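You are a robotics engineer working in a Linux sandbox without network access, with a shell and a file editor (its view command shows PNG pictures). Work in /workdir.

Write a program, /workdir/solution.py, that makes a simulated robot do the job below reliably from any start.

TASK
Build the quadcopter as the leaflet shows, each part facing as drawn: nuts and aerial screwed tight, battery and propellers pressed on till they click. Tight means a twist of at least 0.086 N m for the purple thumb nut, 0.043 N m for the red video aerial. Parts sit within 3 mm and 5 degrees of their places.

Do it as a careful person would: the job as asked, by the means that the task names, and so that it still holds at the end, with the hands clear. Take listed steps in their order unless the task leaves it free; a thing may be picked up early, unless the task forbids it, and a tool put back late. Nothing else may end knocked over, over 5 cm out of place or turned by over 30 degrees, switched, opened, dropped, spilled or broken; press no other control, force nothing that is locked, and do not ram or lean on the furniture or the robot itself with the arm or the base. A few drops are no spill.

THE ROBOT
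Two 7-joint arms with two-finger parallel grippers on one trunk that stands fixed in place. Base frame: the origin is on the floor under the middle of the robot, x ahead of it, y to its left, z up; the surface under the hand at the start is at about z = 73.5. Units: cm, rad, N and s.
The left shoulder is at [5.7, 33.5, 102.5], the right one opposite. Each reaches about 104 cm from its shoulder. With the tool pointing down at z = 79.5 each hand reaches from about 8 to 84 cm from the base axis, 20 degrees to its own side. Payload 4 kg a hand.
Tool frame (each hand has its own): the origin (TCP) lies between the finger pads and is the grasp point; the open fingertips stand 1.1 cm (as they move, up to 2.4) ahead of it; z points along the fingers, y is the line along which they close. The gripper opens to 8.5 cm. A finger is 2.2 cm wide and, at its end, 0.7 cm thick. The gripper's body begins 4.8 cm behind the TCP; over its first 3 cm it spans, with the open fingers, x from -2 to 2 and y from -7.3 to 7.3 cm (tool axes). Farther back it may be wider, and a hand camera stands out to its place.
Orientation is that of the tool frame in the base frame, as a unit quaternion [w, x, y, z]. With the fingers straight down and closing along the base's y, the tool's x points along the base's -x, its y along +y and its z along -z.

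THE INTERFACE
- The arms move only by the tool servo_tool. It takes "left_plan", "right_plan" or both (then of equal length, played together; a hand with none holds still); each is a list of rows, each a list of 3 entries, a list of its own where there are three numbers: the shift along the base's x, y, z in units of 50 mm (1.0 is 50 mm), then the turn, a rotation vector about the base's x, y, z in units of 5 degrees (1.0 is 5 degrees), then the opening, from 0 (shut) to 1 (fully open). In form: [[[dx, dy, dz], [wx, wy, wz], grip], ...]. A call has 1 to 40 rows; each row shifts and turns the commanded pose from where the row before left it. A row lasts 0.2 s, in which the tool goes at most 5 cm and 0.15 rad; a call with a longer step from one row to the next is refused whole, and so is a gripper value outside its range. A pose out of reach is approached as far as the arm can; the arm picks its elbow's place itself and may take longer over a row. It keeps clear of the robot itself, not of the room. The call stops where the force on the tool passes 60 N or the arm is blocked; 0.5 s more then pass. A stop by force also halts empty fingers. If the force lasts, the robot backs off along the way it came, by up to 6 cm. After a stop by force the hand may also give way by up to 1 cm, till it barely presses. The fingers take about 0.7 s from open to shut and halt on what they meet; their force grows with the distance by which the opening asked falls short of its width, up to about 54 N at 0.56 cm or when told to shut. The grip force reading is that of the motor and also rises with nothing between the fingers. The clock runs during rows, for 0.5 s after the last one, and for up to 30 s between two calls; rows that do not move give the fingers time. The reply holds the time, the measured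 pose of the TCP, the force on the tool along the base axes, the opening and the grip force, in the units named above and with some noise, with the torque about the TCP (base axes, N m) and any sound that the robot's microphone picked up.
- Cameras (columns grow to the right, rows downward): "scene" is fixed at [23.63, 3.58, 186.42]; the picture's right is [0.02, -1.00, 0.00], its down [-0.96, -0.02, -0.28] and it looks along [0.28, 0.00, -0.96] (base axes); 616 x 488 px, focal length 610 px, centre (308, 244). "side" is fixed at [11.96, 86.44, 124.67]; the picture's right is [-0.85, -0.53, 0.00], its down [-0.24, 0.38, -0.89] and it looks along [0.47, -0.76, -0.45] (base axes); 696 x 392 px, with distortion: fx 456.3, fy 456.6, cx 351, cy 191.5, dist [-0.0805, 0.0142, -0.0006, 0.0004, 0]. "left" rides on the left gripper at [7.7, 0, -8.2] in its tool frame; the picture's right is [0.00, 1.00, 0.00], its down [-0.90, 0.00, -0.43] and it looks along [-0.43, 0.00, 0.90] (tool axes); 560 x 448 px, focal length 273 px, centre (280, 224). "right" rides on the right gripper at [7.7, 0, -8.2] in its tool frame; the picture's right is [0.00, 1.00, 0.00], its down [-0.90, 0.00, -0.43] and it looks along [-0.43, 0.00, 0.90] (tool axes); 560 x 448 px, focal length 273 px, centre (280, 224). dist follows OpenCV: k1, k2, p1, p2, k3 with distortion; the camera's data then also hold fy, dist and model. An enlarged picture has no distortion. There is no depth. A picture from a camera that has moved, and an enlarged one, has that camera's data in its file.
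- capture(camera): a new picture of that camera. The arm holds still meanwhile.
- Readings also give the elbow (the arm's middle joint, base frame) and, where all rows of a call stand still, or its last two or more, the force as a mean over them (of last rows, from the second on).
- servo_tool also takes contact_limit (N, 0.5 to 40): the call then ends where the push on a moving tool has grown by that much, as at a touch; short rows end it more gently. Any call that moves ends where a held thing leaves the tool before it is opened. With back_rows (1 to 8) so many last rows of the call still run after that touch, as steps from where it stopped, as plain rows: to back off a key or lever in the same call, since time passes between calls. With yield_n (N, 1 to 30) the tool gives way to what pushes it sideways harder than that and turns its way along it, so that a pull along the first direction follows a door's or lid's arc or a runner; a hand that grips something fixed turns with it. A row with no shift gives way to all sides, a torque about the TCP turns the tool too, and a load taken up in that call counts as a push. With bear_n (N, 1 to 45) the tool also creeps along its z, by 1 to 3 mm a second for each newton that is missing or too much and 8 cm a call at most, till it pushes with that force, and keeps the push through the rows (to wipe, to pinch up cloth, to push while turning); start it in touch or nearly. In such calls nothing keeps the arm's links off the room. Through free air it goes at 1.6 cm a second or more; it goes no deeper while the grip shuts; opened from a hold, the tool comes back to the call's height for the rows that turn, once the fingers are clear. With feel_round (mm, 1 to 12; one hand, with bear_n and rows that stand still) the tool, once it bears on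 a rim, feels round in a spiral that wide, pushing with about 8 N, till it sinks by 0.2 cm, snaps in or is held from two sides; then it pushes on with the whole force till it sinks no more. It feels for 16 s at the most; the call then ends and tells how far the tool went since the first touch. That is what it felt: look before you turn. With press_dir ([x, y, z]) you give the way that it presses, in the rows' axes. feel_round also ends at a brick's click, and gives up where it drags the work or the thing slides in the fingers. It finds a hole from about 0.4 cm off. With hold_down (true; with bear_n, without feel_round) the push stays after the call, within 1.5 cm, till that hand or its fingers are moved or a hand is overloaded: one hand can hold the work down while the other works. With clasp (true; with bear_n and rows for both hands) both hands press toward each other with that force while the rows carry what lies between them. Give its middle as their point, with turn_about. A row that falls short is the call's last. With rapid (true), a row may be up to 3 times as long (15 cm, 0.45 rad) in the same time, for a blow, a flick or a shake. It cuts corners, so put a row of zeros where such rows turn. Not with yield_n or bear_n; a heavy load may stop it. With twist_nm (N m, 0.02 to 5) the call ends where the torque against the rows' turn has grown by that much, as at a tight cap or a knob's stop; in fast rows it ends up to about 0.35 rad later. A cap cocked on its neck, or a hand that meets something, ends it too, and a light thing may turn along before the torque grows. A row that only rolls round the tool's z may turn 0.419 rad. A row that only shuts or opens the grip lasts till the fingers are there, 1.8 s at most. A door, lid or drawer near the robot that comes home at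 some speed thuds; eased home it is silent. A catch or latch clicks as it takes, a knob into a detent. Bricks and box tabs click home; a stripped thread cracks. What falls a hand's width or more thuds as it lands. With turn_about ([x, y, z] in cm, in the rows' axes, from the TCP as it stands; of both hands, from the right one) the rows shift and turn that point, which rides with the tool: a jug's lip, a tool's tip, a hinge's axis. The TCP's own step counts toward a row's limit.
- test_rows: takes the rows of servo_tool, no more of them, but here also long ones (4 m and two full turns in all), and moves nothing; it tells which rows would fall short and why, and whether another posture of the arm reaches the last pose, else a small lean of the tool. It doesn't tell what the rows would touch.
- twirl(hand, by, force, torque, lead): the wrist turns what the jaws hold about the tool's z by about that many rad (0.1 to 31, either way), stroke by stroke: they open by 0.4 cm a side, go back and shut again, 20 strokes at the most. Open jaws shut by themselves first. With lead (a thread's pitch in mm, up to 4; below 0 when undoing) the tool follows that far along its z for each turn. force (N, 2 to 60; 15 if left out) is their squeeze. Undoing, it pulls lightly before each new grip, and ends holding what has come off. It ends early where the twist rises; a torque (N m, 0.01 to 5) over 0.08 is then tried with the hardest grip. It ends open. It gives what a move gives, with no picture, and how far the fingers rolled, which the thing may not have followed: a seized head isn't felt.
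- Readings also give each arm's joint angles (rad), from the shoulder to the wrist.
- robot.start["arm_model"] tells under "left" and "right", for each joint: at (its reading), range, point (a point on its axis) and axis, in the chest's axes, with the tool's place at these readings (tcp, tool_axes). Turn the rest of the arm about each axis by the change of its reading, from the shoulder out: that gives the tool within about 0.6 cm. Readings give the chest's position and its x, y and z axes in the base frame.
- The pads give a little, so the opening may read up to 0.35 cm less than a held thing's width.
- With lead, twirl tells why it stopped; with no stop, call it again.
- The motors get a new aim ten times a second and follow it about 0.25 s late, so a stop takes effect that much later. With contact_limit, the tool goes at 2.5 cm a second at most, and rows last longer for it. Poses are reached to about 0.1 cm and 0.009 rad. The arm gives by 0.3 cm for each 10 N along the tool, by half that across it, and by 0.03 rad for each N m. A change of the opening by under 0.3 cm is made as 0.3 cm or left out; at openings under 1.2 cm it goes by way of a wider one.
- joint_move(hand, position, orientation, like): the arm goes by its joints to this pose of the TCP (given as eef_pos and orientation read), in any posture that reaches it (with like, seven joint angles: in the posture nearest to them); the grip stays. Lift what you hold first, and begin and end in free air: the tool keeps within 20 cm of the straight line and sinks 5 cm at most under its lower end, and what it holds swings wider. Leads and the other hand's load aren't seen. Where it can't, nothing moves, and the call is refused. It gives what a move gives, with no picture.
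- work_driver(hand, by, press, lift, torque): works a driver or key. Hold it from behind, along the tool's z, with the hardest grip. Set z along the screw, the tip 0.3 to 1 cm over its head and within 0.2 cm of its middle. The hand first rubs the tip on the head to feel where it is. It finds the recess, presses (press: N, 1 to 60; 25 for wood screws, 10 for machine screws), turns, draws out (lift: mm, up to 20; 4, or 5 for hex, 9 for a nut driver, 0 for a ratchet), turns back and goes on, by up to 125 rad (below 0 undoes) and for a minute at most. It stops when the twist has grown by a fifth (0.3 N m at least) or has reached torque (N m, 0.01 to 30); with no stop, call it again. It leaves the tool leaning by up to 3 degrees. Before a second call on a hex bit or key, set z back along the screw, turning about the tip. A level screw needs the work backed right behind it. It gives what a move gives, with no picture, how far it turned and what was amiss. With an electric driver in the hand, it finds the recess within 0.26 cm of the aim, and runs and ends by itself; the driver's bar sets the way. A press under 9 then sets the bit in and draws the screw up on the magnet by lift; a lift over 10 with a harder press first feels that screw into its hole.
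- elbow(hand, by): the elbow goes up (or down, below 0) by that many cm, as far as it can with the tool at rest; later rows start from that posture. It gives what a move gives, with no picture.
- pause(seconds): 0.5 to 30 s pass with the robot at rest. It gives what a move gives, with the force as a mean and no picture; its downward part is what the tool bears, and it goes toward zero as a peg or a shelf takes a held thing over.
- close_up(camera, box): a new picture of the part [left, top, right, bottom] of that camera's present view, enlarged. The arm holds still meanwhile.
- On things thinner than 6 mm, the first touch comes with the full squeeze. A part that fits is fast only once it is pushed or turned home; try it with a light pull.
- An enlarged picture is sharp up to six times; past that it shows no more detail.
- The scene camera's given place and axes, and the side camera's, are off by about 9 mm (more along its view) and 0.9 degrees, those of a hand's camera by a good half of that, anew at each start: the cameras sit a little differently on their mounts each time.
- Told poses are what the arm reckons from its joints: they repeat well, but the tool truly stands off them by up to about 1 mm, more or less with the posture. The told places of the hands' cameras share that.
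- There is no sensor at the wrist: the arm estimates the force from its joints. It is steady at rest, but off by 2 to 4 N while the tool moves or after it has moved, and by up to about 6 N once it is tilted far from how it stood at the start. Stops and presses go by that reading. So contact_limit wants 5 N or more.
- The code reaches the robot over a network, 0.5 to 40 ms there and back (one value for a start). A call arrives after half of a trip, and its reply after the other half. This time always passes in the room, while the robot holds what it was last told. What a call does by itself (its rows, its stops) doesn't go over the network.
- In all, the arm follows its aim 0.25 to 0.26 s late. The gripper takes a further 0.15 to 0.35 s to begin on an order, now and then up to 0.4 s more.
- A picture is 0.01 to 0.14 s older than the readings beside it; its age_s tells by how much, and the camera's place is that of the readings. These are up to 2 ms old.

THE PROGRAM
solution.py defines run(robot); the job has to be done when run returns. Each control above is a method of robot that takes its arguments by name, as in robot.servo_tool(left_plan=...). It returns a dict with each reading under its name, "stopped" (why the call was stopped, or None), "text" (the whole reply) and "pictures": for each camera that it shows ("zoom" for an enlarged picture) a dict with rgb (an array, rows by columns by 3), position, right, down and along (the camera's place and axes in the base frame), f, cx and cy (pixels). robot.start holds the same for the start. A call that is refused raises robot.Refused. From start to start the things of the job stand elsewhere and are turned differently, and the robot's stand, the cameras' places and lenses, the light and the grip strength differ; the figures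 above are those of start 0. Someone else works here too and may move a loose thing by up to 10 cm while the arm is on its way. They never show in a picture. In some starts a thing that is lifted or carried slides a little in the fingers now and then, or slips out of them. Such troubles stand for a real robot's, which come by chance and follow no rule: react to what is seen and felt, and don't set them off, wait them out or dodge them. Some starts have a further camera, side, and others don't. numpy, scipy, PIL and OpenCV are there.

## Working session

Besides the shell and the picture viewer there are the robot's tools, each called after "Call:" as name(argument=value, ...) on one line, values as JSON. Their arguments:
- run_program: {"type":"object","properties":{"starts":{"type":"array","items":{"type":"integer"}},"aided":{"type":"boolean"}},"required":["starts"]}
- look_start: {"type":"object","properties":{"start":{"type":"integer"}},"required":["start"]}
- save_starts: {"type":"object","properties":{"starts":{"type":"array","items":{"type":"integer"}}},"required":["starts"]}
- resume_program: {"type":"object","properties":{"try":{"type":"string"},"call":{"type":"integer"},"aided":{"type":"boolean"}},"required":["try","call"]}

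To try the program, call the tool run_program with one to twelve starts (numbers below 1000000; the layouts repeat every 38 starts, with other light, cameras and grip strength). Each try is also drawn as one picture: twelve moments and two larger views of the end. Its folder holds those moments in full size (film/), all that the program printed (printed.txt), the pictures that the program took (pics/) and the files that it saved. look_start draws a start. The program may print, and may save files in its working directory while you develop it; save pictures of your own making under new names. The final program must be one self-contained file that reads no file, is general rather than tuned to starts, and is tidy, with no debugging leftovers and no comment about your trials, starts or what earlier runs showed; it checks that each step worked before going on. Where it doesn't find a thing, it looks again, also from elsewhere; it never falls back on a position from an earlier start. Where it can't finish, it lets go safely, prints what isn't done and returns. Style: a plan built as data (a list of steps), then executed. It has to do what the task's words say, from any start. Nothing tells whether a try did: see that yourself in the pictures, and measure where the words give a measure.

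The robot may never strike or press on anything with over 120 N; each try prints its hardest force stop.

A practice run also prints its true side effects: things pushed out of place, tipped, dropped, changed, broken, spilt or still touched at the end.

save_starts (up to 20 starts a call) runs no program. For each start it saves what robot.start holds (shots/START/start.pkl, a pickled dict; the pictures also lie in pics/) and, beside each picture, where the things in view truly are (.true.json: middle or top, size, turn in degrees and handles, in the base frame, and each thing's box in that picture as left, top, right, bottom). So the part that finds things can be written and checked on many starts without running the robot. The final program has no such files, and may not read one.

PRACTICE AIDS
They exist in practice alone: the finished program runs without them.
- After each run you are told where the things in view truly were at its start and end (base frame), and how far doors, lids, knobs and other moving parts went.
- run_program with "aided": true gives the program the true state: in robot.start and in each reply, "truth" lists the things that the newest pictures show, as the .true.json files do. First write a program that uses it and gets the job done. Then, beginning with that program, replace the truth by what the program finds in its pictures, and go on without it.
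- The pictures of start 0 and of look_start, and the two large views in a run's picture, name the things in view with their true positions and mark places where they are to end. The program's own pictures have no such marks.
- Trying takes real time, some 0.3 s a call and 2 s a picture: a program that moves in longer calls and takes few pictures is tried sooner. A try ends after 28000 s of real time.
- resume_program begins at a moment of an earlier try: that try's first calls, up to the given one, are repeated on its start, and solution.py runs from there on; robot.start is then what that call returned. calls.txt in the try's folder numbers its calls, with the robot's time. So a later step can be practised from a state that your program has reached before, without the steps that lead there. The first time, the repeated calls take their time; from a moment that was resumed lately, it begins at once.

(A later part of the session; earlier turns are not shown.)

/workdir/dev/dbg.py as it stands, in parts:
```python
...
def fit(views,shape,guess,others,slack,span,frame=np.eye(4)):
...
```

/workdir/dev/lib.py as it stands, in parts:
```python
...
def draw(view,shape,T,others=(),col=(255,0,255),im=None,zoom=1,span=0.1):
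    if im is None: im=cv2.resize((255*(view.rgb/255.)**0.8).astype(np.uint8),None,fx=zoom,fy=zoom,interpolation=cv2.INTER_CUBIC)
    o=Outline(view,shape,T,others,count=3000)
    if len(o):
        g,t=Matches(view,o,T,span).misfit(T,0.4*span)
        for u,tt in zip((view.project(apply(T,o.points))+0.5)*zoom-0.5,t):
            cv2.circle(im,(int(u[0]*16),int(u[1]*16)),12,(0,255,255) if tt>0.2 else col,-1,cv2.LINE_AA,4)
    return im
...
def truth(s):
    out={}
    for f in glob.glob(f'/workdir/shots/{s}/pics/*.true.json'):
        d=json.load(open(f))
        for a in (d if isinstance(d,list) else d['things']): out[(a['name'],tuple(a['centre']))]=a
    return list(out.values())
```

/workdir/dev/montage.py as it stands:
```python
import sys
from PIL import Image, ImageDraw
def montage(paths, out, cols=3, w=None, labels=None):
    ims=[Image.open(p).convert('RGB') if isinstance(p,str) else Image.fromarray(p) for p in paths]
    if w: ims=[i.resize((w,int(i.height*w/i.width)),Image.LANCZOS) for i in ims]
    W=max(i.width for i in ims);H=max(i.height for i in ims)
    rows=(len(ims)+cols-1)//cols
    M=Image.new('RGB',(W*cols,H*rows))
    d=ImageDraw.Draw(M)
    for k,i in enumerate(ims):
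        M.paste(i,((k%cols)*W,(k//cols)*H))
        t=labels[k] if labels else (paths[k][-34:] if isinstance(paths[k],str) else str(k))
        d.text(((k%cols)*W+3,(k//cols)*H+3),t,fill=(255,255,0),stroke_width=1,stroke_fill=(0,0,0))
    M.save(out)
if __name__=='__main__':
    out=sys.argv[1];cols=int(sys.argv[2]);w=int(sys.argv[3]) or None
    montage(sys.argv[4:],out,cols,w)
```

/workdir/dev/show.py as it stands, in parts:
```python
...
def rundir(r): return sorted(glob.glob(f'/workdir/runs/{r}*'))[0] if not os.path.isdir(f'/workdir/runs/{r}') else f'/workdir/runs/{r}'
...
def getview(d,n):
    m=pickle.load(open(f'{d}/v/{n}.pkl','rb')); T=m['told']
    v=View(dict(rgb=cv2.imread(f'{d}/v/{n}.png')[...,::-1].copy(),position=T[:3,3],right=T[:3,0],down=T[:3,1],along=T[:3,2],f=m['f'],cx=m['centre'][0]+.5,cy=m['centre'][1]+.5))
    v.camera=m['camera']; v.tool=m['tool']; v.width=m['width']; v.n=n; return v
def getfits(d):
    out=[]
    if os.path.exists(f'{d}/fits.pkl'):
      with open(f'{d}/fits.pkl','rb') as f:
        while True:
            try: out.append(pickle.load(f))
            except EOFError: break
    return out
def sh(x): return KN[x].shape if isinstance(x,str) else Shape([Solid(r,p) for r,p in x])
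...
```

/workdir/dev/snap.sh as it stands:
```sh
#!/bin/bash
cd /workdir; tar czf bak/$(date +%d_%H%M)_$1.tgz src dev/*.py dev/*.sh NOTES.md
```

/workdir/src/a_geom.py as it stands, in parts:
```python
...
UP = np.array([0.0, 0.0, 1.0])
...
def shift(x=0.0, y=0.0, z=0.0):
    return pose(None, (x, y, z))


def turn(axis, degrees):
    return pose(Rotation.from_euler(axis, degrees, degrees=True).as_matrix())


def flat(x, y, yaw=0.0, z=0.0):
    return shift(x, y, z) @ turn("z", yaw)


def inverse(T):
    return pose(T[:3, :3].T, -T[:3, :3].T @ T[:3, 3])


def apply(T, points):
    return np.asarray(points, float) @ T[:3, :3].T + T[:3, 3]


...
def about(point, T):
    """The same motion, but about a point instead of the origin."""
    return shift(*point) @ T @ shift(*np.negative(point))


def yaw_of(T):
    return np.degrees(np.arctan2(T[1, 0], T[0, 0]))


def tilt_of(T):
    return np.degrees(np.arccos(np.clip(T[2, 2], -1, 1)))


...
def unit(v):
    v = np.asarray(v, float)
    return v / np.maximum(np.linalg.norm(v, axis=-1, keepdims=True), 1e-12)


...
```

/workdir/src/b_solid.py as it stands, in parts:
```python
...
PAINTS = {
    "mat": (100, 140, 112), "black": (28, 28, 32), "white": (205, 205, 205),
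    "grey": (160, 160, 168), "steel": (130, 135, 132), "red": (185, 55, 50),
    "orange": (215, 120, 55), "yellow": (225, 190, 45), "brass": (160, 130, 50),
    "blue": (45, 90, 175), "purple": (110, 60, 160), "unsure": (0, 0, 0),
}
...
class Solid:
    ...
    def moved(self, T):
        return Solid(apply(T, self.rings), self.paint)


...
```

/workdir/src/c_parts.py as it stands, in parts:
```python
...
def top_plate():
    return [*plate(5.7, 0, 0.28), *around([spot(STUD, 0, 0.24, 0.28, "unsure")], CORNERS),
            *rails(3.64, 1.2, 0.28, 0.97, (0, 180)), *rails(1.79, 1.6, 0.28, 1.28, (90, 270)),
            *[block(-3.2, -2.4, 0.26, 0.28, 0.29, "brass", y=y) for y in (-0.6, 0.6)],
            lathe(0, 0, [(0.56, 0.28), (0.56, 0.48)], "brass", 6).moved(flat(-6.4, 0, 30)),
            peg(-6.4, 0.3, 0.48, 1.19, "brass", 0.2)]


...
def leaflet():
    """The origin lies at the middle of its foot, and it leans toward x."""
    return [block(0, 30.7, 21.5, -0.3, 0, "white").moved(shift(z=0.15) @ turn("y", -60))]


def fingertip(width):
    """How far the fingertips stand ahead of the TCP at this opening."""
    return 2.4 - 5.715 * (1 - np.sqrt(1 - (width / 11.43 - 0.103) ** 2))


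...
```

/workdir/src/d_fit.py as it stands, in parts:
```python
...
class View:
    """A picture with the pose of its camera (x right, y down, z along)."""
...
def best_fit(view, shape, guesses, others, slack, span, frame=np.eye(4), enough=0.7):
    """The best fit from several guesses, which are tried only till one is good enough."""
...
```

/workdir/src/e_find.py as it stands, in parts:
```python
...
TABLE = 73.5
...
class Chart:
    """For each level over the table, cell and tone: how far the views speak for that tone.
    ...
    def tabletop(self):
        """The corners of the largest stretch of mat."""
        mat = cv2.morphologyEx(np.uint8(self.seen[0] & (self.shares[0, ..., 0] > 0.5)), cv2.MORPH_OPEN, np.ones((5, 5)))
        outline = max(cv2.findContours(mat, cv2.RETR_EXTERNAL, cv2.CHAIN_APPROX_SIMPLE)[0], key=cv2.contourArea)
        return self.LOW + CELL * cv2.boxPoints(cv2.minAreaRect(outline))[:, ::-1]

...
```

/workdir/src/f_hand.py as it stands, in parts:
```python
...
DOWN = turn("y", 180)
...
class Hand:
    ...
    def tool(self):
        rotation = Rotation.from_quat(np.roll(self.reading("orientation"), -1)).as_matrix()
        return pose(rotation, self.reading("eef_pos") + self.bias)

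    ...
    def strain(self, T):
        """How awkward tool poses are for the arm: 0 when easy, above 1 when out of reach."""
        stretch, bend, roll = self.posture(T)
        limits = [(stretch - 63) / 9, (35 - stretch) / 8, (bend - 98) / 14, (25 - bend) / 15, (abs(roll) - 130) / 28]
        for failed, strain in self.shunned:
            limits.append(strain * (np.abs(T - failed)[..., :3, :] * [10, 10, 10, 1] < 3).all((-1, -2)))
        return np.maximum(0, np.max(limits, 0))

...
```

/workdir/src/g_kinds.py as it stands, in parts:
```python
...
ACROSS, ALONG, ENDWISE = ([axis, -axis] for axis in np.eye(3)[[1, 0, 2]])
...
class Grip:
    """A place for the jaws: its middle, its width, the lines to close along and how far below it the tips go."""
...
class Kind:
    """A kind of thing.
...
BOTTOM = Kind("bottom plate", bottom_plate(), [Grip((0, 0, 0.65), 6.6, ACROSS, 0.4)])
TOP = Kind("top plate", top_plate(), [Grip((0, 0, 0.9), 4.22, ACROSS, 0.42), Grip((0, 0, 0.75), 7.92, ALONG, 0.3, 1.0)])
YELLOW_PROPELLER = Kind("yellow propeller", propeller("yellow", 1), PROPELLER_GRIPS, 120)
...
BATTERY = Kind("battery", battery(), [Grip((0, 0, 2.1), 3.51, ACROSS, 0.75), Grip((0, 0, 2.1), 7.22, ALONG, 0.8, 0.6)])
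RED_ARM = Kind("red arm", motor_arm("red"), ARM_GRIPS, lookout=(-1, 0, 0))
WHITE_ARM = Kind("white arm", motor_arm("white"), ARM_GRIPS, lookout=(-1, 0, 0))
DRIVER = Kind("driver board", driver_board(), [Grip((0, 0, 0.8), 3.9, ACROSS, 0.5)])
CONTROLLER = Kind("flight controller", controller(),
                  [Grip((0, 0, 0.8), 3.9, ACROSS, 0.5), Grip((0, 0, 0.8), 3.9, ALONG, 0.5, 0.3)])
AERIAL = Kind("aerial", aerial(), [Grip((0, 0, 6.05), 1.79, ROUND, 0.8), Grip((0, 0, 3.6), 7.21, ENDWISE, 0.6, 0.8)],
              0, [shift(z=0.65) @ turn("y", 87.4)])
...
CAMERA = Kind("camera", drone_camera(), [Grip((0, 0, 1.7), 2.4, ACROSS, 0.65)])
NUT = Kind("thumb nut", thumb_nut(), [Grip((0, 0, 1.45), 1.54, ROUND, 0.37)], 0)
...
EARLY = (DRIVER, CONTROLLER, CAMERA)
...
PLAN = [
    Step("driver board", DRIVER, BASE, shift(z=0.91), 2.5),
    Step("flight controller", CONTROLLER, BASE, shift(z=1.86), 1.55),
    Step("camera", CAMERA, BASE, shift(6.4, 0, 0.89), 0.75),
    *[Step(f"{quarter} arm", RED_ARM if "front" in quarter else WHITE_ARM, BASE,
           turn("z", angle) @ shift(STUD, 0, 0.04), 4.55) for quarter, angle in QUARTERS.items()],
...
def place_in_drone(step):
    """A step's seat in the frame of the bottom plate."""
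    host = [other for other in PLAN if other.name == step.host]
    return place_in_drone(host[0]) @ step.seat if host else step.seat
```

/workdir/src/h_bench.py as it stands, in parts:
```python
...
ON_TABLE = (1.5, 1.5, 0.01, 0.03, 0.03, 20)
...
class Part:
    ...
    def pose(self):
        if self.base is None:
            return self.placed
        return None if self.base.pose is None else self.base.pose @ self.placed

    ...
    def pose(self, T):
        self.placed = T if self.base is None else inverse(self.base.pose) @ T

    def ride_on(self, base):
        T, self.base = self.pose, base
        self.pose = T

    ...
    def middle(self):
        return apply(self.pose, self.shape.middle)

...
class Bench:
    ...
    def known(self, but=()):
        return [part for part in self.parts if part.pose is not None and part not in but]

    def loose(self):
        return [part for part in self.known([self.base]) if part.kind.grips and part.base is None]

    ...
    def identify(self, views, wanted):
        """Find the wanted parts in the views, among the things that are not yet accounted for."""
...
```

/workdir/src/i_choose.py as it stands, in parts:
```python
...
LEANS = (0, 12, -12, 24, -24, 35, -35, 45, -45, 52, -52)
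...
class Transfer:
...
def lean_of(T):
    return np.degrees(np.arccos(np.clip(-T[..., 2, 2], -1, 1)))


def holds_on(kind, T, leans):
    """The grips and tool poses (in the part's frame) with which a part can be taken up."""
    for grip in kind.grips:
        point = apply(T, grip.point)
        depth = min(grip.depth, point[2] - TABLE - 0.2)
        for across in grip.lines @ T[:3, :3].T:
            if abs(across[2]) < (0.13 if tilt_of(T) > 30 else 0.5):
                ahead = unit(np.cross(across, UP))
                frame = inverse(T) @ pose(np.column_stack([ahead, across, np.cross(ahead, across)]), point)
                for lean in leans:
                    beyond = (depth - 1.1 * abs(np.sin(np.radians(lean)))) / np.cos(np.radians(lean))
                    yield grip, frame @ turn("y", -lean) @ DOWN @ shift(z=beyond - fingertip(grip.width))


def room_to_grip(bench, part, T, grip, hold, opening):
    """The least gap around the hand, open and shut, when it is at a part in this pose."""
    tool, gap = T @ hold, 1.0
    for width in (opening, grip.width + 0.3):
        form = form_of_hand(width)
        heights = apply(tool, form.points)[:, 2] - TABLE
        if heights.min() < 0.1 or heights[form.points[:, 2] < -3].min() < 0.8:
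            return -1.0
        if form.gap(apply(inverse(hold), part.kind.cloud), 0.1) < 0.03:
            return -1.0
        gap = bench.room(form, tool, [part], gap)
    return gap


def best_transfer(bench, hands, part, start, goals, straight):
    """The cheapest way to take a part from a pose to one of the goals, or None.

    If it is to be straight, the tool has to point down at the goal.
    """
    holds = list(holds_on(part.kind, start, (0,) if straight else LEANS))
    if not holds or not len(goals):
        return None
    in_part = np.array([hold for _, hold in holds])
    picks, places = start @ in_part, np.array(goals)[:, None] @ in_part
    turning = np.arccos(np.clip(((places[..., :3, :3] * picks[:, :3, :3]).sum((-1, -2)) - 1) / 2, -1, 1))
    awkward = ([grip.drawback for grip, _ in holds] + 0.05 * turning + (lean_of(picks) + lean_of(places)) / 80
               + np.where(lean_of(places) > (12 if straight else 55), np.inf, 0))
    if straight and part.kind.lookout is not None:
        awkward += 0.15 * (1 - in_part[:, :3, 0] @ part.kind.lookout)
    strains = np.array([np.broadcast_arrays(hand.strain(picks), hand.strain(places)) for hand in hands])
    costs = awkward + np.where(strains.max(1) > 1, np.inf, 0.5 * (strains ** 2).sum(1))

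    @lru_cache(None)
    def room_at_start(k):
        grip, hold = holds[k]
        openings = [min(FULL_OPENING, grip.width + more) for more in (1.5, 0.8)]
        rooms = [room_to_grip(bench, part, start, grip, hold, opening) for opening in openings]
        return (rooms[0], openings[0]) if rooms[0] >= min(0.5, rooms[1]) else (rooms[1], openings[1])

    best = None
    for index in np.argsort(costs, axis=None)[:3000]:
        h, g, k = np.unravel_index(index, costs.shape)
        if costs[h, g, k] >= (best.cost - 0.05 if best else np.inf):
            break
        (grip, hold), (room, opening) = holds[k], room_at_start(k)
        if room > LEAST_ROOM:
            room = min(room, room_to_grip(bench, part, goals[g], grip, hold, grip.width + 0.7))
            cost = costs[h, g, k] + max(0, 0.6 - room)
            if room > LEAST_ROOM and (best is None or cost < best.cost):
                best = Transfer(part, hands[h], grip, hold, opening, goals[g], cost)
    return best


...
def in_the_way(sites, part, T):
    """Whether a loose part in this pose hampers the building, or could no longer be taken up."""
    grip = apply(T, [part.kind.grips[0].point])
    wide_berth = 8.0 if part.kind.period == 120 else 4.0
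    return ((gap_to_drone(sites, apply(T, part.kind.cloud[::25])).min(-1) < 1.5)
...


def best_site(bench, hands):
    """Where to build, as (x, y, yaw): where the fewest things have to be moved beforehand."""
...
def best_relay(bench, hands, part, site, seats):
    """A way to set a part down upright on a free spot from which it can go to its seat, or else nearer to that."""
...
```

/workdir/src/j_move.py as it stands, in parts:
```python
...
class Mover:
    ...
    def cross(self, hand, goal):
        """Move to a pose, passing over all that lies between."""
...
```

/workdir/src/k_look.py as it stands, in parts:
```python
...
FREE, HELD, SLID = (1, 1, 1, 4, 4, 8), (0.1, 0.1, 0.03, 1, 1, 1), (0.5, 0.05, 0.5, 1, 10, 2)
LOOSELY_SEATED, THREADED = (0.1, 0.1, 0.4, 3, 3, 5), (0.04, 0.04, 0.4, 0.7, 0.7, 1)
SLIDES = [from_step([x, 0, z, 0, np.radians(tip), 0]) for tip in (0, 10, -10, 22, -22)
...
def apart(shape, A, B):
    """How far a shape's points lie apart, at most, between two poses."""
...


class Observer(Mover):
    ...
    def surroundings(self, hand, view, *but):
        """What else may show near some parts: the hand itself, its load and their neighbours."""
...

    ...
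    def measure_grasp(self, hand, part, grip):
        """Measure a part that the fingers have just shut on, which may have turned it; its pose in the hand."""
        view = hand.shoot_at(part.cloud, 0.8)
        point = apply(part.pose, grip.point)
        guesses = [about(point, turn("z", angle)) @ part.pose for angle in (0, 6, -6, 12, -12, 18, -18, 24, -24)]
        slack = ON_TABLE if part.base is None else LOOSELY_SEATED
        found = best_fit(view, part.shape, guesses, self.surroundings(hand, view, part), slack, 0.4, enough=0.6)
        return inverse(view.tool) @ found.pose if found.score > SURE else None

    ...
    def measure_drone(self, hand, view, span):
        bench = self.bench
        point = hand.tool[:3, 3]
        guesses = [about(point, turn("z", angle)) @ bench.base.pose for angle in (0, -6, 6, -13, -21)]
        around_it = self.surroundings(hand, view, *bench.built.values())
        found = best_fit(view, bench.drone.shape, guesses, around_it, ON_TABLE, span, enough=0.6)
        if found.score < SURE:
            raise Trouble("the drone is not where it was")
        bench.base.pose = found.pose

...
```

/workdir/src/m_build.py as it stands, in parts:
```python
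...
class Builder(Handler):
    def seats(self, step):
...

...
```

View /workdir/dev/m.png

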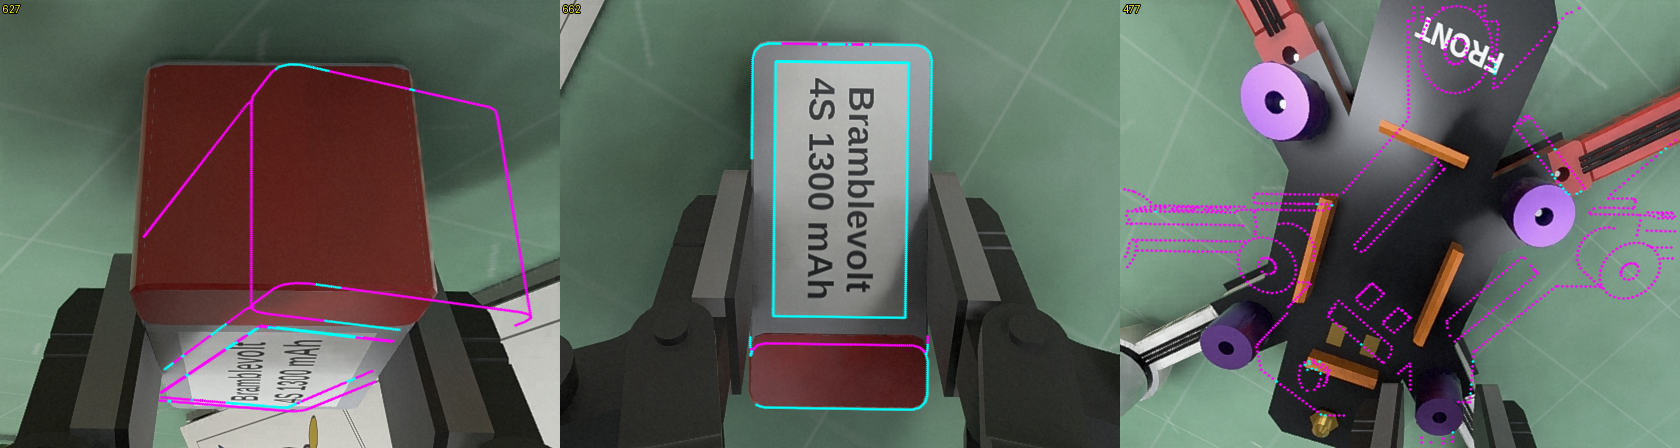

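```bash
cd /workdir; for s in 0 1 2 3; do stat -c '%y %n' runs/024_start$s/v/5.png runs/024_start$s/v/4.png runs/024_start$s/log.txt runs/024_start$s/film.png 2>/dev/null| cut -c12-19,36-; done; nproc; free -g; grep -E "> (survey|prepare_site|mount)" runs/024_start3/log.txt | awk '{print $1,$3,$4,$5,$6,$NF}'
```

```text
20:29:55 runs/024_start0/v/5.png
21:15:06 runs/024_start0/log.txt
00:00:00 runs/024_start0/film.png
20:29:58 runs/024_start1/v/5.png
21:03:41 runs/024_start1/log.txt
00:00:00 runs/024_start1/film.png
20:29:53 runs/024_start2/v/5.png
21:19:29 runs/024_start2/log.txt
00:00:00 runs/024_start2/film.png
20:29:55 runs/024_start3/v/5.png
21:08:33 runs/024_start3/log.txt
00:00:00 runs/024_start3/film.png
2
               total        used        free      shared  buff/cache   available
Mem:               3           0           3           0           0           3
Swap:              0           0           0
[0] survey real 0  0
[53] prepare_site real 89  89
[84] mount driver board real 126
[100] mount flight controller real 149
[117] mount camera real 171 171
[135] mount front left arm 189
[153] mount front right arm 212
[170] mount rear left arm 238
[187] mount rear right arm 263
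[203] mount top plate real 287
[244] mount front left nut 342
[278] mount front right nut 698
[313] mount rear left nut 1057
[348] mount rear right nut 1424
[400] mount aerial real 1841 1841
[465] mount battery real 2100 2100
[486] mount front left propeller 2138
[505] mount front right propeller 2185
[527] mount rear left propeller 2241
[546] mount rear right propeller 2281
```

```bash
cd /workdir; ls -d runs/011_* | tr '\n' ' '; cat > dev/st.py <<'EOF'
exec(open('/workdir/dev/lib.py').read())
class R: pass
def builder(path):
    st=pickle.load(open(path,'rb')); r=R(); r.start={**pickle.load(open('/workdir/shots/0/start.pkl','rb')),**st['start']}
    b=Builder(r)
    b.site=st['site']; b.bench.table=st['table']
    for p,(T,on) in zip(b.bench.parts,st['parts']): p.placed=T; p.base=b.bench.base if on else None
    b.bench.built={k:b.bench.parts[i] for k,i in st['built'].items()}
    b.bench.drone=Kind('drone',[s.moved(inverse(b.bench.base.pose)@p.pose) for p in b.bench.built.values() for s in p.shape.solids])
    for h,d in zip(b.hands,st['hands']): h.__dict__.update(d)
    return b
EOF
cat > /tmp/a.py <<'EOF'
exec(open('/workdir/dev/st.py').read())
B=builder('runs/024_start1/state_392.pkl'); b=B.bench
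p=next(p for p in b.parts if p.kind is AERIAL); print(p.pose.round(2), b.table.round(), b.leaflet.pose[:2,3])
for grip,hold in holds_on(AERIAL,p.pose,LEANS):
    T=p.pose@hold
    st=[h.strain(T) for h in B.hands]
    if min(st)<1.3: print(grip.width,T[:3,2].round(2),T[:3,0].round(1),np.round(st,2),round(room_to_grip(b,p,p.pose,grip,hold,min(8.5,grip.width+.8)),2))
EOF
python3 /tmp/a.py; python3 - <<'EOF'
exec(open('/workdir/dev/lib.py').read())
import collections
far=[]
for s in range(28):
    for t in truth(s):
        c=np.array(t['centre']); d=min(np.hypot(c[0]-5.7,c[1]-y) for y in (33.5,-33.5))
        far.append((round(d),s,t['name'],c[:2].round().tolist()))
far.sort(reverse=True); print(far[:24]); print(far[-8:])
EOF
```

```text
runs/011_start0 runs/011_start12 runs/011_start15 runs/011_start19 runs/011_start2 runs/011_start20 runs/011_start22 runs/011_start6 [[ 0.000e+00 -1.000e+00  1.000e-02  7.907e+01]
 [ 5.000e-02  1.000e-02  1.000e+00 -7.440e+00]
 [-1.000e+00  0.000e+00  5.000e-02  7.415e+01]
 [ 0.000e+00  0.000e+00  0.000e+00  1.000e+00]] [[ 37. -64.]
 [ 37.  64.]
 [107.  64.]
 [107. -64.]] [84.24684231 -2.713024  ]
1.79 [ 0.    0.57 -0.82] [-0.  -0.8 -0.6] [3.06 1.23] -0.28
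1.79 [-0.   -0.57 -0.82] [-0.  -0.8  0.6] [1.3  2.93] 0.95
1.79 [ 0.01  0.71 -0.71] [-0.  -0.7 -0.7] [3.38 1.17] -1.0
1.79 [-0.01 -0.71 -0.71] [-0.  -0.7  0.7] [1.22 3.24] 0.62
1.79 [ 0.01  0.79 -0.62] [-0.  -0.6 -0.8] [3.6  1.16] -1.0
1.79 [-0.01 -0.79 -0.62] [-0.  -0.6  0.8] [1.21 3.46] 0.31
1.79 [-0.   -0.57 -0.82] [ 0.   0.8 -0.6] [1.3  2.93] 0.95
1.79 [ 0.    0.57 -0.82] [0.  0.8 0.6] [3.06 1.23] 1.0
1.79 [-0.01 -0.71 -0.71] [ 0.   0.7 -0.7] [1.22 3.24] -1.0
1.79 [ 0.01  0.71 -0.71] [0.  0.7 0.7] [3.38 1.17] 0.02
1.79 [-0.01 -0.79 -0.62] [ 0.   0.6 -0.8] [1.21 3.46] -1.0
1.79 [ 0.01  0.79 -0.62] [0.  0.6 0.8] [3.6  1.16] -0.66
7.21 [ 0.21  0.04 -0.98] [-1.   0.  -0.2] [1.52 1.02] 1.0
7.21 [ 0.41  0.04 -0.91] [-0.9  0.  -0.4] [0.89 0.54] -1.0
7.21 [ 0.57  0.03 -0.82] [-0.8  0.  -0.6] [0.37 0.23] -1.0
7.21 [ 0.71  0.03 -0.71] [-0.7  0.  -0.7] [0.   0.37] -1.0
7.21 [ 0.79  0.02 -0.62] [-0.6  0.  -0.8] [0. 0.] -1.0
7.21 [ 0.21  0.04 -0.98] [ 1.  -0.   0.2] [1.52 1.02] 0.96
7.21 [ 0.41  0.04 -0.91] [ 0.9 -0.   0.4] [0.89 0.37] -1.0
7.21 [ 0.57  0.03 -0.82] [ 0.8 -0.   0.6] [0.37 0.23] -1.0
7.21 [ 0.71  0.03 -0.71] [ 0.7 -0.   0.7] [0.   0.37] -1.0
7.21 [ 0.79  0.02 -0.62] [ 0.6 -0.   0.8] [0.   0.57] -1.0
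[(88, 22, 'drone top plate', [93.0, 21.0]), (81, 22, 'small drone camera', [80.0, -2.0]), (81, 15, 'red video aerial', [87.0, 31.0]), (81, 2, 'purple thumb nut', [86.0, 24.0]), (80, 19, 'red motor arm', [84.0, 20.0]), (79, 22, 'red video aerial', [83.0, -14.0]), (79, 19, 'purple thumb nut', [84.0, 42.0]), (79, 17, 'purple thumb nut', [80.0, 8.0]), (79, 1, 'red video aerial', [79.0, -4.0]), (78, 18, 'red video aerial', [76.0, 0.0]), (78, 7, 'white motor arm', [83.0, 25.0]), (78, 3, 'purple thumb nut', [82.0, 19.0]), (77, 17, 'white motor arm', [82.0, 30.0]), (77, 2, 'white motor arm', [76.0, 2.0]), (77, 0, 'grey flight battery', [77.0, -5.0]), (76, 25, 'red video aerial', [76.0, 5.0]), (76, 25, 'purple thumb nut', [79.0, 15.0]), (76, 15, 'grey flight battery', [76.0, -6.0]), (76, 6, 'purple thumb nut', [81.0, 42.0]), (76, 2, 'purple thumb nut', [82.0, 29.0]), (75, 26, 'white motor arm', [81.0, 29.0]), (75, 10, 'purple thumb nut', [81.0, 35.0]), (75, 9, 'red motor arm', [80.0, 27.0]), (74, 16, 'red motor arm', [73.0, -2.0])]
[(30, 27, 'purple thumb nut', [33.0, 47.0]), (30, 20, 'yellow propeller', [33.0, -20.0]), (30, 10, 'red video aerial', [36.0, 38.0]), (29, 27, 'red motor arm', [34.0, 27.0]), (28, 27, 'purple thumb nut', [30.0, 18.0]), (27, 4, 'white motor arm', [32.0, 41.0]), (24, 20, 'purple thumb nut', [26.0, 21.0]), (24, 20, 'drone top plate', [30.0, 35.0])]
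```

```bash
cd /workdir; dev/snap.sh pre25; python3 - <<'EOF'
exec(open('/workdir/dev/lib.py').read())
print(truth(0)[0]); print(len(truth(0)),[t['name'] for t in truth(0)])
EOF
grep -E "> take" runs/024_start[23]/log.txt | grep -v "lean0/0" | cut -c1-130
cat > /tmp/a.py <<'EOF'
import os
exec(open('/workdir/dev/show.py').read().split("if __name__")[0])
d=rundir('024_start0'); F=getfits(d)
f=[f for f in F if f['n']==477]; v=getview(d,477); shape=sh(f[0]['shape']); oth=[(sh(s),T) for s,T in f[0]['others']]
g0=f[0]['guess']; print(g0[:2,3],yaw_of(g0),v.tool[:3,3])
for piv,name in ((g0[:3,3],'centre'),(v.tool[:3,3],'tool')):
  for a in (-3,-6,-9,-12):
    r=fit([v],shape,about(piv,turn('z',a))@g0,oth,ON_TABLE,0.8); print(name,a,round(r.score,2),r.pose[:2,3].round(2),round(yaw_of(r.pose),1))
f=[f for f in F if f['n']==627]; v=getview(d,627); shape=sh(f[0]['shape']); oth=[(sh(s),T) for s,T in f[0]['others']]
r=fit([v],shape,f[0]['guess'],oth,FREE,0.4); print(r.score,(r.pose[:3,3]-f[0]['guess'][:3,3]).round(2),tilt_of(r.pose))
montage([draw(v,shape,f[0]['guess'],oth),draw(v,shape,f[0]['pose'],oth),draw(v,shape,r.pose,oth)],'/workdir/dev/m.png',3,None,['guess','fit','free'])
EOF
python3 /tmp/a.py
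```

```text
{'name': 'drone bottom plate', 'centre': [61.5, -3.2, 76.2], 'size': [11.6, 15.7, 5.4], 'yaw': -95.0, 'tilt': 0, 'foot_top_z': [73.5, 78.9], 'box': [27, 181, 126, 277]}
16 ['drone bottom plate', 'blue motor driver board', 'purple flight controller', 'small drone camera', 'drone top plate', 'red motor arm', 'red motor arm', 'white motor arm', 'white motor arm', 'purple thumb nut', 'purple thumb nut', 'purple thumb nut', 'purple thumb nut', 'red video aerial', 'grey flight battery', 'yellow propeller']
runs/024_start2/log.txt:[225] > take white arm[75.5, 3.0, 76.0] left lean12/12 open3.1 cost0.54 real 315
runs/024_start2/log.txt:[228] > take white arm[75.8, 2.1, 76.0] left lean12/12 open3.1 cost0.59 real 323
runs/024_start2/log.txt:[315] > take thumb nut[81.9, 28.9, 74.4] left lean12/12 open3.0 cost0.55 real 852
runs/024_start2/log.txt:[366] > take thumb nut[77.1, 16.1, 74.4] left lean12/12 open3.0 cost0.38 real 1272
runs/024_start2/log.txt:[415] > take thumb nut[86.5, 24.4, 74.4] left lean24/24 open3.0 cost0.76 real 2064
runs/024_start2/log.txt:[465] > take aerial[71.1, 27.4, 74.3] left lean3/3 open8.5 cost0.95 real 2497
runs/024_start2/log.txt:[480] > take aerial[54.1, 14.0, 74.3] left lean35/52 open3.3 cost1.41 real 2517
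runs/024_start3/log.txt:[348] > take thumb nut[82.1, 19.3, 74.4] left lean24/24 open3.0 cost0.63 real 1425
runs/024_start3/log.txt:[400] > take aerial[75.1, 37.4, 74.3] left lean12/12 open3.3 cost0.38 real 1842
runs/024_start3/log.txt:[415] > take aerial[50.0, 8.0, 74.3] left lean35/52 open3.3 cost1.20 real 1860
[54.18896874 -1.44969638] -167.2593066895573 [56.68446043  2.83919345 81.14384047]
centre -3 0.22 [54.36 -1.4 ] -168.9
centre -6 0.16 [54.29 -1.41] -170.8
centre -9 0.1 [54.3  -1.35] -174.3
centre -12 0.09 [54.37 -1.69] -177.8
tool -3 0.21 [54.38 -1.41] -169.0
tool -6 0.16 [54.27 -1.42] -170.8
tool -9 0.08 [52.99 -1.42] -175.9
tool -12 0.05 [53.15 -1.4 ] -179.6
0.6316812439261419 [-0.01  0.05  0.1 ] 0.17093568153808672
```

View /workdir/dev/m.png

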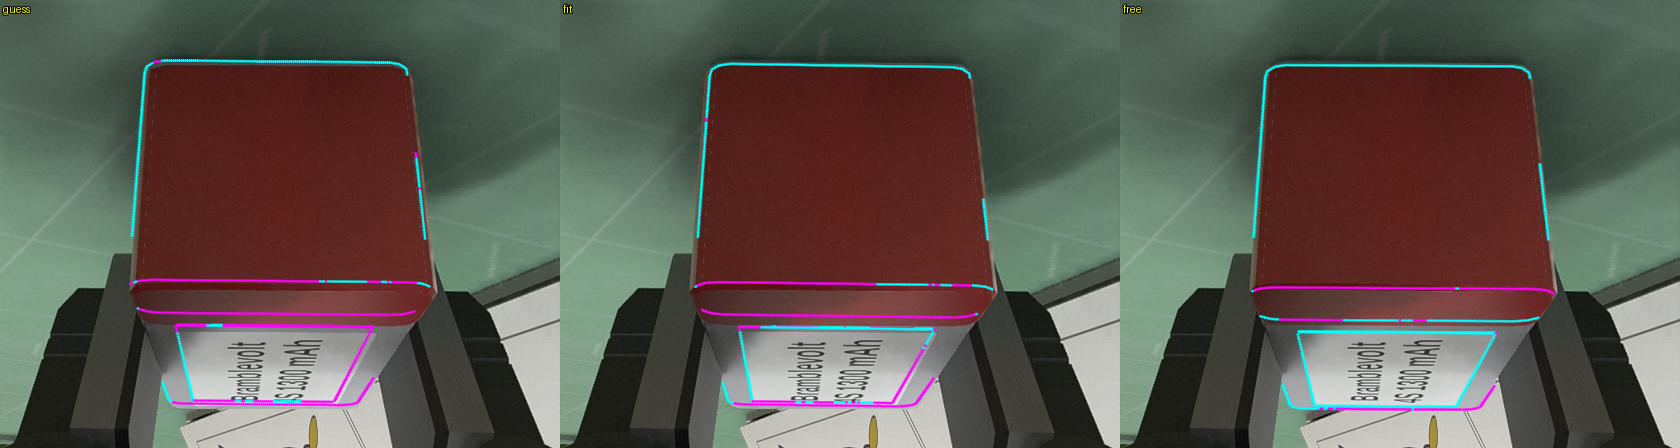

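```bash
cd /workdir; python3 - <<'EOF'
import re
def sub(f,a,b):
    s=open(f).read(); assert s.count(a)==1,(f,a,s.count(a)); open(f,'w').write(s.replace(a,b))
f='src/i_choose.py'
s=open(f).read()
a=s.index('def holds_on'); b=s.index('def room_to_grip')
s=s[:a]+'''def holds_on(kind, T, leans):
    """The grips, tool poses (in the part's frame) and drawbacks with which a part can be taken up.

    A leaning finger dips one corner, so it holds the part near that corner, and deeper if it can.
    """
    for grip in kind.grips:
        point = apply(T, grip.point)
        for across in grip.lines @ T[:3, :3].T:
            if abs(across[2]) > (0.13 if tilt_of(T) > 30 else 0.5):
                continue
            ahead = unit(np.cross(across, UP))
            frame = inverse(T) @ pose(np.column_stack([ahead, across, np.cross(ahead, across)]), point)
            deepest = point[2] - TABLE - 0.2 - abs(across[2]) * (grip.width / 2 + 1.5)
            for lean in leans:
                sine, cosine = np.sin(np.radians(lean)), np.cos(np.radians(lean))
                aside = np.clip(sine, -0.5, 0.5)
                for depth in {min(deepest, grip.depth + more) for more in ((0, 0.6) if lean else (0,))}:
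                    beyond = (depth - (1.1 - abs(aside)) * abs(sine)) / cosine
                    if beyond > -0.05:
                        hold = frame @ turn("y", -lean) @ DOWN @ shift(-aside, 0, beyond - fingertip(grip.width))
                        yield grip, hold, grip.drawback + max(0, 0.35 - beyond)


'''+s[b:]
open(f,'w').write(s)
sub(f,'''    in_part = np.array([hold for _, hold in holds])
''','''    grips, in_part, drawbacks = map(np.array, zip(*holds))
''')
sub(f,'''    awkward = ([grip.drawback for grip, _ in holds] + 0.05 * turning + (lean_of(picks) + lean_of(places)) / 80
               + np.where(lean_of(places) > (12 if straight else 55), np.inf, 0))''','''    awkward = (drawbacks + 0.05 * turning + (lean_of(picks) + lean_of(places)) / 80
               + np.where(lean_of(places) > (2 if straight else 55), np.inf, 0))''')
sub(f,'''        grip, hold = holds[k]
''','''        grip, hold = grips[k], in_part[k]
''')
sub(f,'''        (grip, hold), (room, opening) = holds[k], room_at_start(k)
''','''        grip, hold, (room, opening) = grips[k], in_part[k], room_at_start(k)
''')
f='src/g_kinds.py'
sub(f,'''TOP = Kind("top plate", top_plate(), [Grip((0, 0, 0.9), 4.22, ACROSS, 0.42), Grip((0, 0, 0.75), 7.92, ALONG, 0.3, 1.0)])''',
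'''TOP = Kind("top plate", top_plate(), [Grip((0, 0, 0.9), 4.22, ACROSS, 0.42), Grip((0, 0, 0.8), 7.92, ALONG, 0.35, 1.0)])''')
f='src/k_look.py'
sub(f,'''for angle in (0, -6, 6, -13, -21)]''','''for angle in (0, -3, 3, -6, 6, -9, -12, -16, -20)]''')
sub(f,'''        slack = ON_TABLE if part.base is None else LOOSELY_SEATED
        found = best_fit(view, part.shape, guesses, self.surroundings(hand, view, part), slack, 0.4, enough=0.6)
''','''        found = best_fit(view, part.shape, guesses, self.surroundings(hand, view, part), PINCHED, 0.4, enough=0.6)
''')
sub(f,'''LOOSELY_SEATED, THREADED =''','''PINCHED = (1.5, 1.5, 0.03, 0.3, 0.3, 20)
LOOSELY_SEATED, THREADED =''')
EOF
cat > dev/t3.py <<'EOF'
"""offline planner test on the true layouts (props placed at random)"""
exec(open('/workdir/dev/lib.py').read())
class R: pass
NAMES={'drone bottom plate':BOTTOM,'blue motor driver board':DRIVER,'purple flight controller':CONTROLLER,'small drone camera':CAMERA,'drone top plate':TOP,'red motor arm':RED_ARM,'white motor arm':WHITE_ARM,'purple thumb nut':NUT,'red video aerial':AERIAL,'grey flight battery':BATTERY,'yellow propeller':YELLOW_PROPELLER}
def world(s):
    r=R(); r.start=pickle.load(open(f'/workdir/shots/{s}/start.pkl','rb')); B=Builder(r); b=B.bench
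    g=sorted(glob.glob(f'/workdir/runs/*_start{s}/state_5?.pkl'))
    if g:
        st=pickle.load(open(g[-1],'rb')); b.table=st['table']
        for p,(T,on) in zip(b.parts,st['parts']): p.placed=T
    else:
        vs=[View(a['pic']) for a in pickle.load(open(f'/workdir/runs/011_start{s}/views.pkl','rb'))[:12]]
        b.table=Chart(vs).tabletop(); b.identify(vs,b.parts[:1]); b.identify(vs,b.parts[1:])
    return B
def say(tag,p,o): 
    return f" {tag}:{p.kind.name[:7]}"+(f"({o.hand.name[0]}{o.cost:.1f}"+(f",{lean_of(p.pose@o.hold):.0f}°" if lean_of(p.pose@o.hold)>3 else '')+")" if o else 'NONE')
def play(B,s):
    b=B.bench
    t=time.time(); site=B.site=best_site(b,B.hands); line=f"{s} plate {b.base.pose[:2,3].round()} site {site.round()}"
    goal=flat(*site,TABLE); moved=apart(BOTTOM.shape,goal,b.base.pose)>.5
    for p in b.loose():
        if in_the_way(site,p,p.pose) and (moved or p.kind not in EARLY):
            st=next(x for x in PLAN if x.kind is p.kind); o=best_relay(b,B.hands,p,site,[goal@place_in_drone(st)@turn('z',a) for a in p.kind.spins]); line+=say('CLEAR',p,o)
            if o: p.pose=o.goal
    if moved: line+=say('MOVE',b.base,best_transfer(b,B.hands,b.base,b.base.pose,[goal],False)); b.base.pose=goal
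    for st in PLAN:
        for k in range(4):
            parts=[p for p in b.loose() if p.kind is st.kind]
            os_=[(best_transfer(b,B.hands,p,p.pose,B.seats(st),True),p) for p in parts]; os_=[o for o in os_ if o[0]]
            if os_: break
            o=best_relay(b,B.hands,parts[0],site,B.seats(st)); line+=say('RELAY',parts[0],o)
            if not o: break
            parts[0].pose=o.goal
        if os_: o,p=min(os_,key=lambda o:o[0].cost); line+=f" {o.hand.name[0]}{o.cost:.1f}" if o.cost>.8 else ''; p.pose=o.goal
        else: p=parts[0]; p.pose=B.seats(st)[0]; line+=' FAIL'
        p.ride_on(b.base); b.built[st.name]=p
    print(line,round(time.time()-t),'s',flush=True)
if __name__=='__main__':
    for s in map(int,sys.argv[1:]): play(world(s),s)
EOF
(python3 dev/t3.py 1 15 22 0 > /tmp/o1 2>&1 &  python3 dev/t3.py 12 19 20 6 2 > /tmp/o2 2>&1; wait; cat /tmp/o1 /tmp/o2)
```

```text
1 plate [56. -2.] site [ 54.  -4. -72.] CLEAR:yellow (r0.0) CLEAR:camera(r0.0) MOVE:bottom (l0.0) RELAY:flight (l0.5,12°) RELAY:aerial(r1.7,24°) RELAY:aerial(l1.3,35°) RELAY:battery(r0.7,12°) 7 s
15 plate [69.  9.] site [ 60. -26. 173.] CLEAR:yellow (l0.7,12°) CLEAR:blue pr(r0.3,12°) MOVE:bottom (r0.8,12°) RELAY:driver (l0.2) RELAY:camera(r0.0) RELAY:red arm(l0.3) r1.1 l0.9 RELAY:white a(l0.6,24°) r1.0 RELAY:top pla(l0.0) RELAY:thumb n(l0.0) RELAY:thumb n(l0.0) RELAY:aerialNONE FAIL RELAY:battery(r0.6,12°) RELAY:yellow (l0.0) 13 s
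22 plate [ 68. -16.] site [ 60. -26. -65.] CLEAR:yellow (r0.0) CLEAR:flight (r0.0) MOVE:bottom (r0.0) RELAY:camera(r0.9,24°) RELAY:red arm(l0.0) l1.1 RELAY:top pla(l2.3,45°) RELAY:thumb n(l0.4,12°) RELAY:aerial(r1.8,24°) RELAY:aerial(l1.2,35°) RELAY:yellow (r0.9,24°) 7 s
0 plate [62. -3.] site [ 54.  -2. 204.] CLEAR:red arm(l0.0) CLEAR:flight (r0.0) CLEAR:camera(r0.0) MOVE:bottom (r0.0) RELAY:white a(l0.5,12°) RELAY:aerial(l1.5,35°) RELAY:battery(l0.9,35°) RELAY:yellow (r0.4,12°) 4 s
12 plate [ 54. -11.] site [ 54.  -4. 180.] CLEAR:red arm(l0.2) CLEAR:white a(l0.0) CLEAR:thumb n(l0.0) MOVE:bottom (r0.0) RELAY:driver NONE FAIL RELAY:aerial(r1.9,35°) 38 s
19 plate [69.  5.] site [  60.   22. -180.] CLEAR:red arm(r1.4,24°) CLEAR:white a(r0.9,24°) CLEAR:aerial(l0.2) CLEAR:thumb n(l0.0) MOVE:bottom (l0.2) RELAY:driver (r0.1) RELAY:camera(r0.2) RELAY:red arm(l0.9,24°) RELAY:white a(r0.2) RELAY:thumb n(l0.7,24°) RELAY:aerial(r1.2,35°) RELAY:yellow (r1.0,24°) RELAY:blue pr(r0.8,24°) 7 s
20 plate [44. -6.] site [ 48.  -8. 180.] CLEAR:yellow (l0.1) CLEAR:blue pr(r0.0) MOVE:bottom (l0.0) l0.9 RELAY:top pla(l1.0,24°) RELAY:aerial(r1.2,35°) RELAY:yellow (r0.3,12°) RELAY:blue pr(r0.3,12°) 4 s
6 plate [59. 12.] site [  50.    0. -207.] CLEAR:blue pr(r0.0) CLEAR:flight (r0.0) MOVE:bottom (l0.0) RELAY:thumb n(l1.0,12°) RELAY:thumb n(l0.5,12°) RELAY:aerial(l1.4,52°) RELAY:aerial(r1.6,35°) 12 s
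2 plate [ 67. -13.] site [ 52.  -4. 169.] CLEAR:yellow (l0.1) CLEAR:red arm(l0.0) CLEAR:flight (r0.0) MOVE:bottom (r0.0) RELAY:white a(l0.6,12°) RELAY:thumb n(l0.6,12°) RELAY:thumb n(l0.4,12°) RELAY:thumb n(l0.8,24°) RELAY:aerial(l1.0) RELAY:aerial(l1.3,35°) RELAY:yellow (l0.1) 13 s
```

```bash
cd /workdir; cat >> dev/lib.py <<'EOF'
def plan_view(b,extra=(),box=(20,110,-66,66),k=5):
    im=np.full((int((box[1]-box[0])*k),int((box[3]-box[2])*k),3),90,np.uint8)
    px=lambda P:np.int32(np.c_[(box[3]-P[:,1])*k,(box[1]-P[:,0])*k])
    cv2.fillConvexPoly(im,px(b.table),(100,140,112))
    items=[(p.shape,p.pose) for p in b.known()]+list(extra)
    sol=[(apply(T,s.rings.reshape(-1,3)),s.paint) for shp,T in items for s in shp.solids]
    for P,c in sorted(sol,key=lambda a:a[0][:,2].max()):
        h=cv2.convexHull(px(P))
        if c=='unsure': cv2.polylines(im,[h],True,(255,0,255))
        else: cv2.fillConvexPoly(im,h,PAINTS[c])
    for y in (33.5,-33.5): cv2.circle(im,tuple(map(int,px(np.array([[5.7,y]]))[0])),int(72*k),(255,255,255))
    return im
EOF
cat > /tmp/a.py <<'EOF'
exec(open('/workdir/dev/t3.py').read().split("if __name__")[0])
ims=[]
for s,K in ((12,DRIVER),(15,AERIAL)):
    B=world(s); b=B.bench; ims.append(plan_view(b))
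    p=next(p for p in b.parts if p.kind is K); print(p.middle.round(1))
    for grip,hold,dr in holds_on(K,p.pose,LEANS):
        T=p.pose@hold
        st=[h.strain(T) for h in B.hands]
        if min(st)<1.0: print(grip.width,T[:3,2].round(2),T[:3,0].round(1),np.round(st,2),round(room_to_grip(b,p,p.pose,grip,hold,min(8.5,grip.width+.8)),2),round(dr,2))
montage(ims,'/workdir/dev/m.png',2,None,['12','15'])
EOF
python3 /tmp/a.py | awk 'NR<8 || NR>20'
```

```text
[41.4 -2.5 74.1]
3.9 [-0.  0. -1.] [-0.1 -1.  -0. ] [0.   0.35] -0.37 0.0
3.9 [ 0.03  0.21 -0.98] [-0.1 -1.  -0.2] [0.   0.19] -0.37 0.03
3.9 [ 0.03  0.21 -0.98] [-0.1 -1.  -0.2] [0.  0.2] -0.37 0.0
3.9 [-0.03 -0.21 -0.98] [-0.1 -1.   0.2] [0.   0.73] -0.37 0.03
3.9 [-0.03 -0.21 -0.98] [-0.1 -1.   0.2] [0.   0.73] -0.37 0.0
3.9 [ 0.06  0.4  -0.91] [-0.1 -0.9 -0.4] [0.   0.36] -0.37 0.11
3.9 [-0.11 -0.78 -0.62] [-0.1 -0.6  0.8] [1.33 0.91] 0.05 0.31
3.9 [-0.11 -0.78 -0.62] [-0.1 -0.6  0.8] [1.33 0.89] -0.1 0.14
3.9 [-0.  0. -1.] [ 0.1  1.  -0. ] [0. 0.] -0.37 0.0
3.9 [-0.03 -0.21 -0.98] [ 0.1  1.  -0.2] [0. 0.] -0.37 0.03
3.9 [-0.03 -0.21 -0.98] [ 0.1  1.  -0.2] [0. 0.] -0.37 0.0
3.9 [ 0.03  0.21 -0.98] [0.1 1.  0.2] [0.35 0.19] -0.37 0.03
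3.9 [ 0.03  0.21 -0.98] [0.1 1.  0.2] [0.35 0.2 ] -0.37 0.0
3.9 [-0.06 -0.4  -0.91] [ 0.1  0.9 -0.4] [0. 0.] -0.35 0.11
3.9 [-0.06 -0.4  -0.91] [ 0.1  0.9 -0.4] [0. 0.] -0.37 0.0
3.9 [ 0.06  0.4  -0.91] [0.1 0.9 0.4] [0.58 0.36] -0.37 0.11
3.9 [ 0.06  0.4  -0.91] [0.1 0.9 0.4] [0.58 0.36] -0.37 0.0
3.9 [-0.08 -0.57 -0.82] [ 0.1  0.8 -0.6] [0.   0.02] -0.29 0.16
3.9 [-0.08 -0.57 -0.82] [ 0.1  0.8 -0.6] [0.   0.01] -0.35 0.04
3.9 [ 0.08  0.57 -0.82] [0.1 0.8 0.6] [0.68 1.09] -0.37 0.16
3.9 [ 0.08  0.57 -0.82] [0.1 0.8 0.6] [0.68 1.1 ] -0.37 0.04
3.9 [-0.1  -0.7  -0.71] [ 0.1  0.7 -0.7] [0.   0.48] -1.0 0.24
3.9 [-0.1  -0.7  -0.71] [ 0.1  0.7 -0.7] [0.   0.47] -1.0 0.1
3.9 [ 0.1   0.7  -0.71] [0.1 0.7 0.7] [0.69 1.67] -0.37 0.24
3.9 [ 0.1   0.7  -0.71] [0.1 0.7 0.7] [0.7  1.67] -0.37 0.1
3.9 [-0.11 -0.78 -0.62] [ 0.1  0.6 -0.8] [0.   0.91] -1.0 0.31
3.9 [-0.11 -0.78 -0.62] [ 0.1  0.6 -0.8] [0.   0.88] -1.0 0.14
3.9 [ 0.11  0.78 -0.62] [0.1 0.6 0.8] [0.67 1.64] -0.45 0.31
3.9 [ 0.11  0.78 -0.62] [0.1 0.6 0.8] [0.66 1.64] -0.45 0.14
[86.6 30.  74.3]
7.21 [ 0.4  -0.1  -0.91] [ 0.9 -0.1  0.4] [0.61 3.59] -1.12 1.04
7.21 [ 0.56 -0.12 -0.82] [ 0.8 -0.1  0.6] [0.35 3.23] -1.11 1.1
7.21 [ 0.56 -0.12 -0.82] [-0.8  0.1 -0.6] [0.81 3.23] -1.11 1.1
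```

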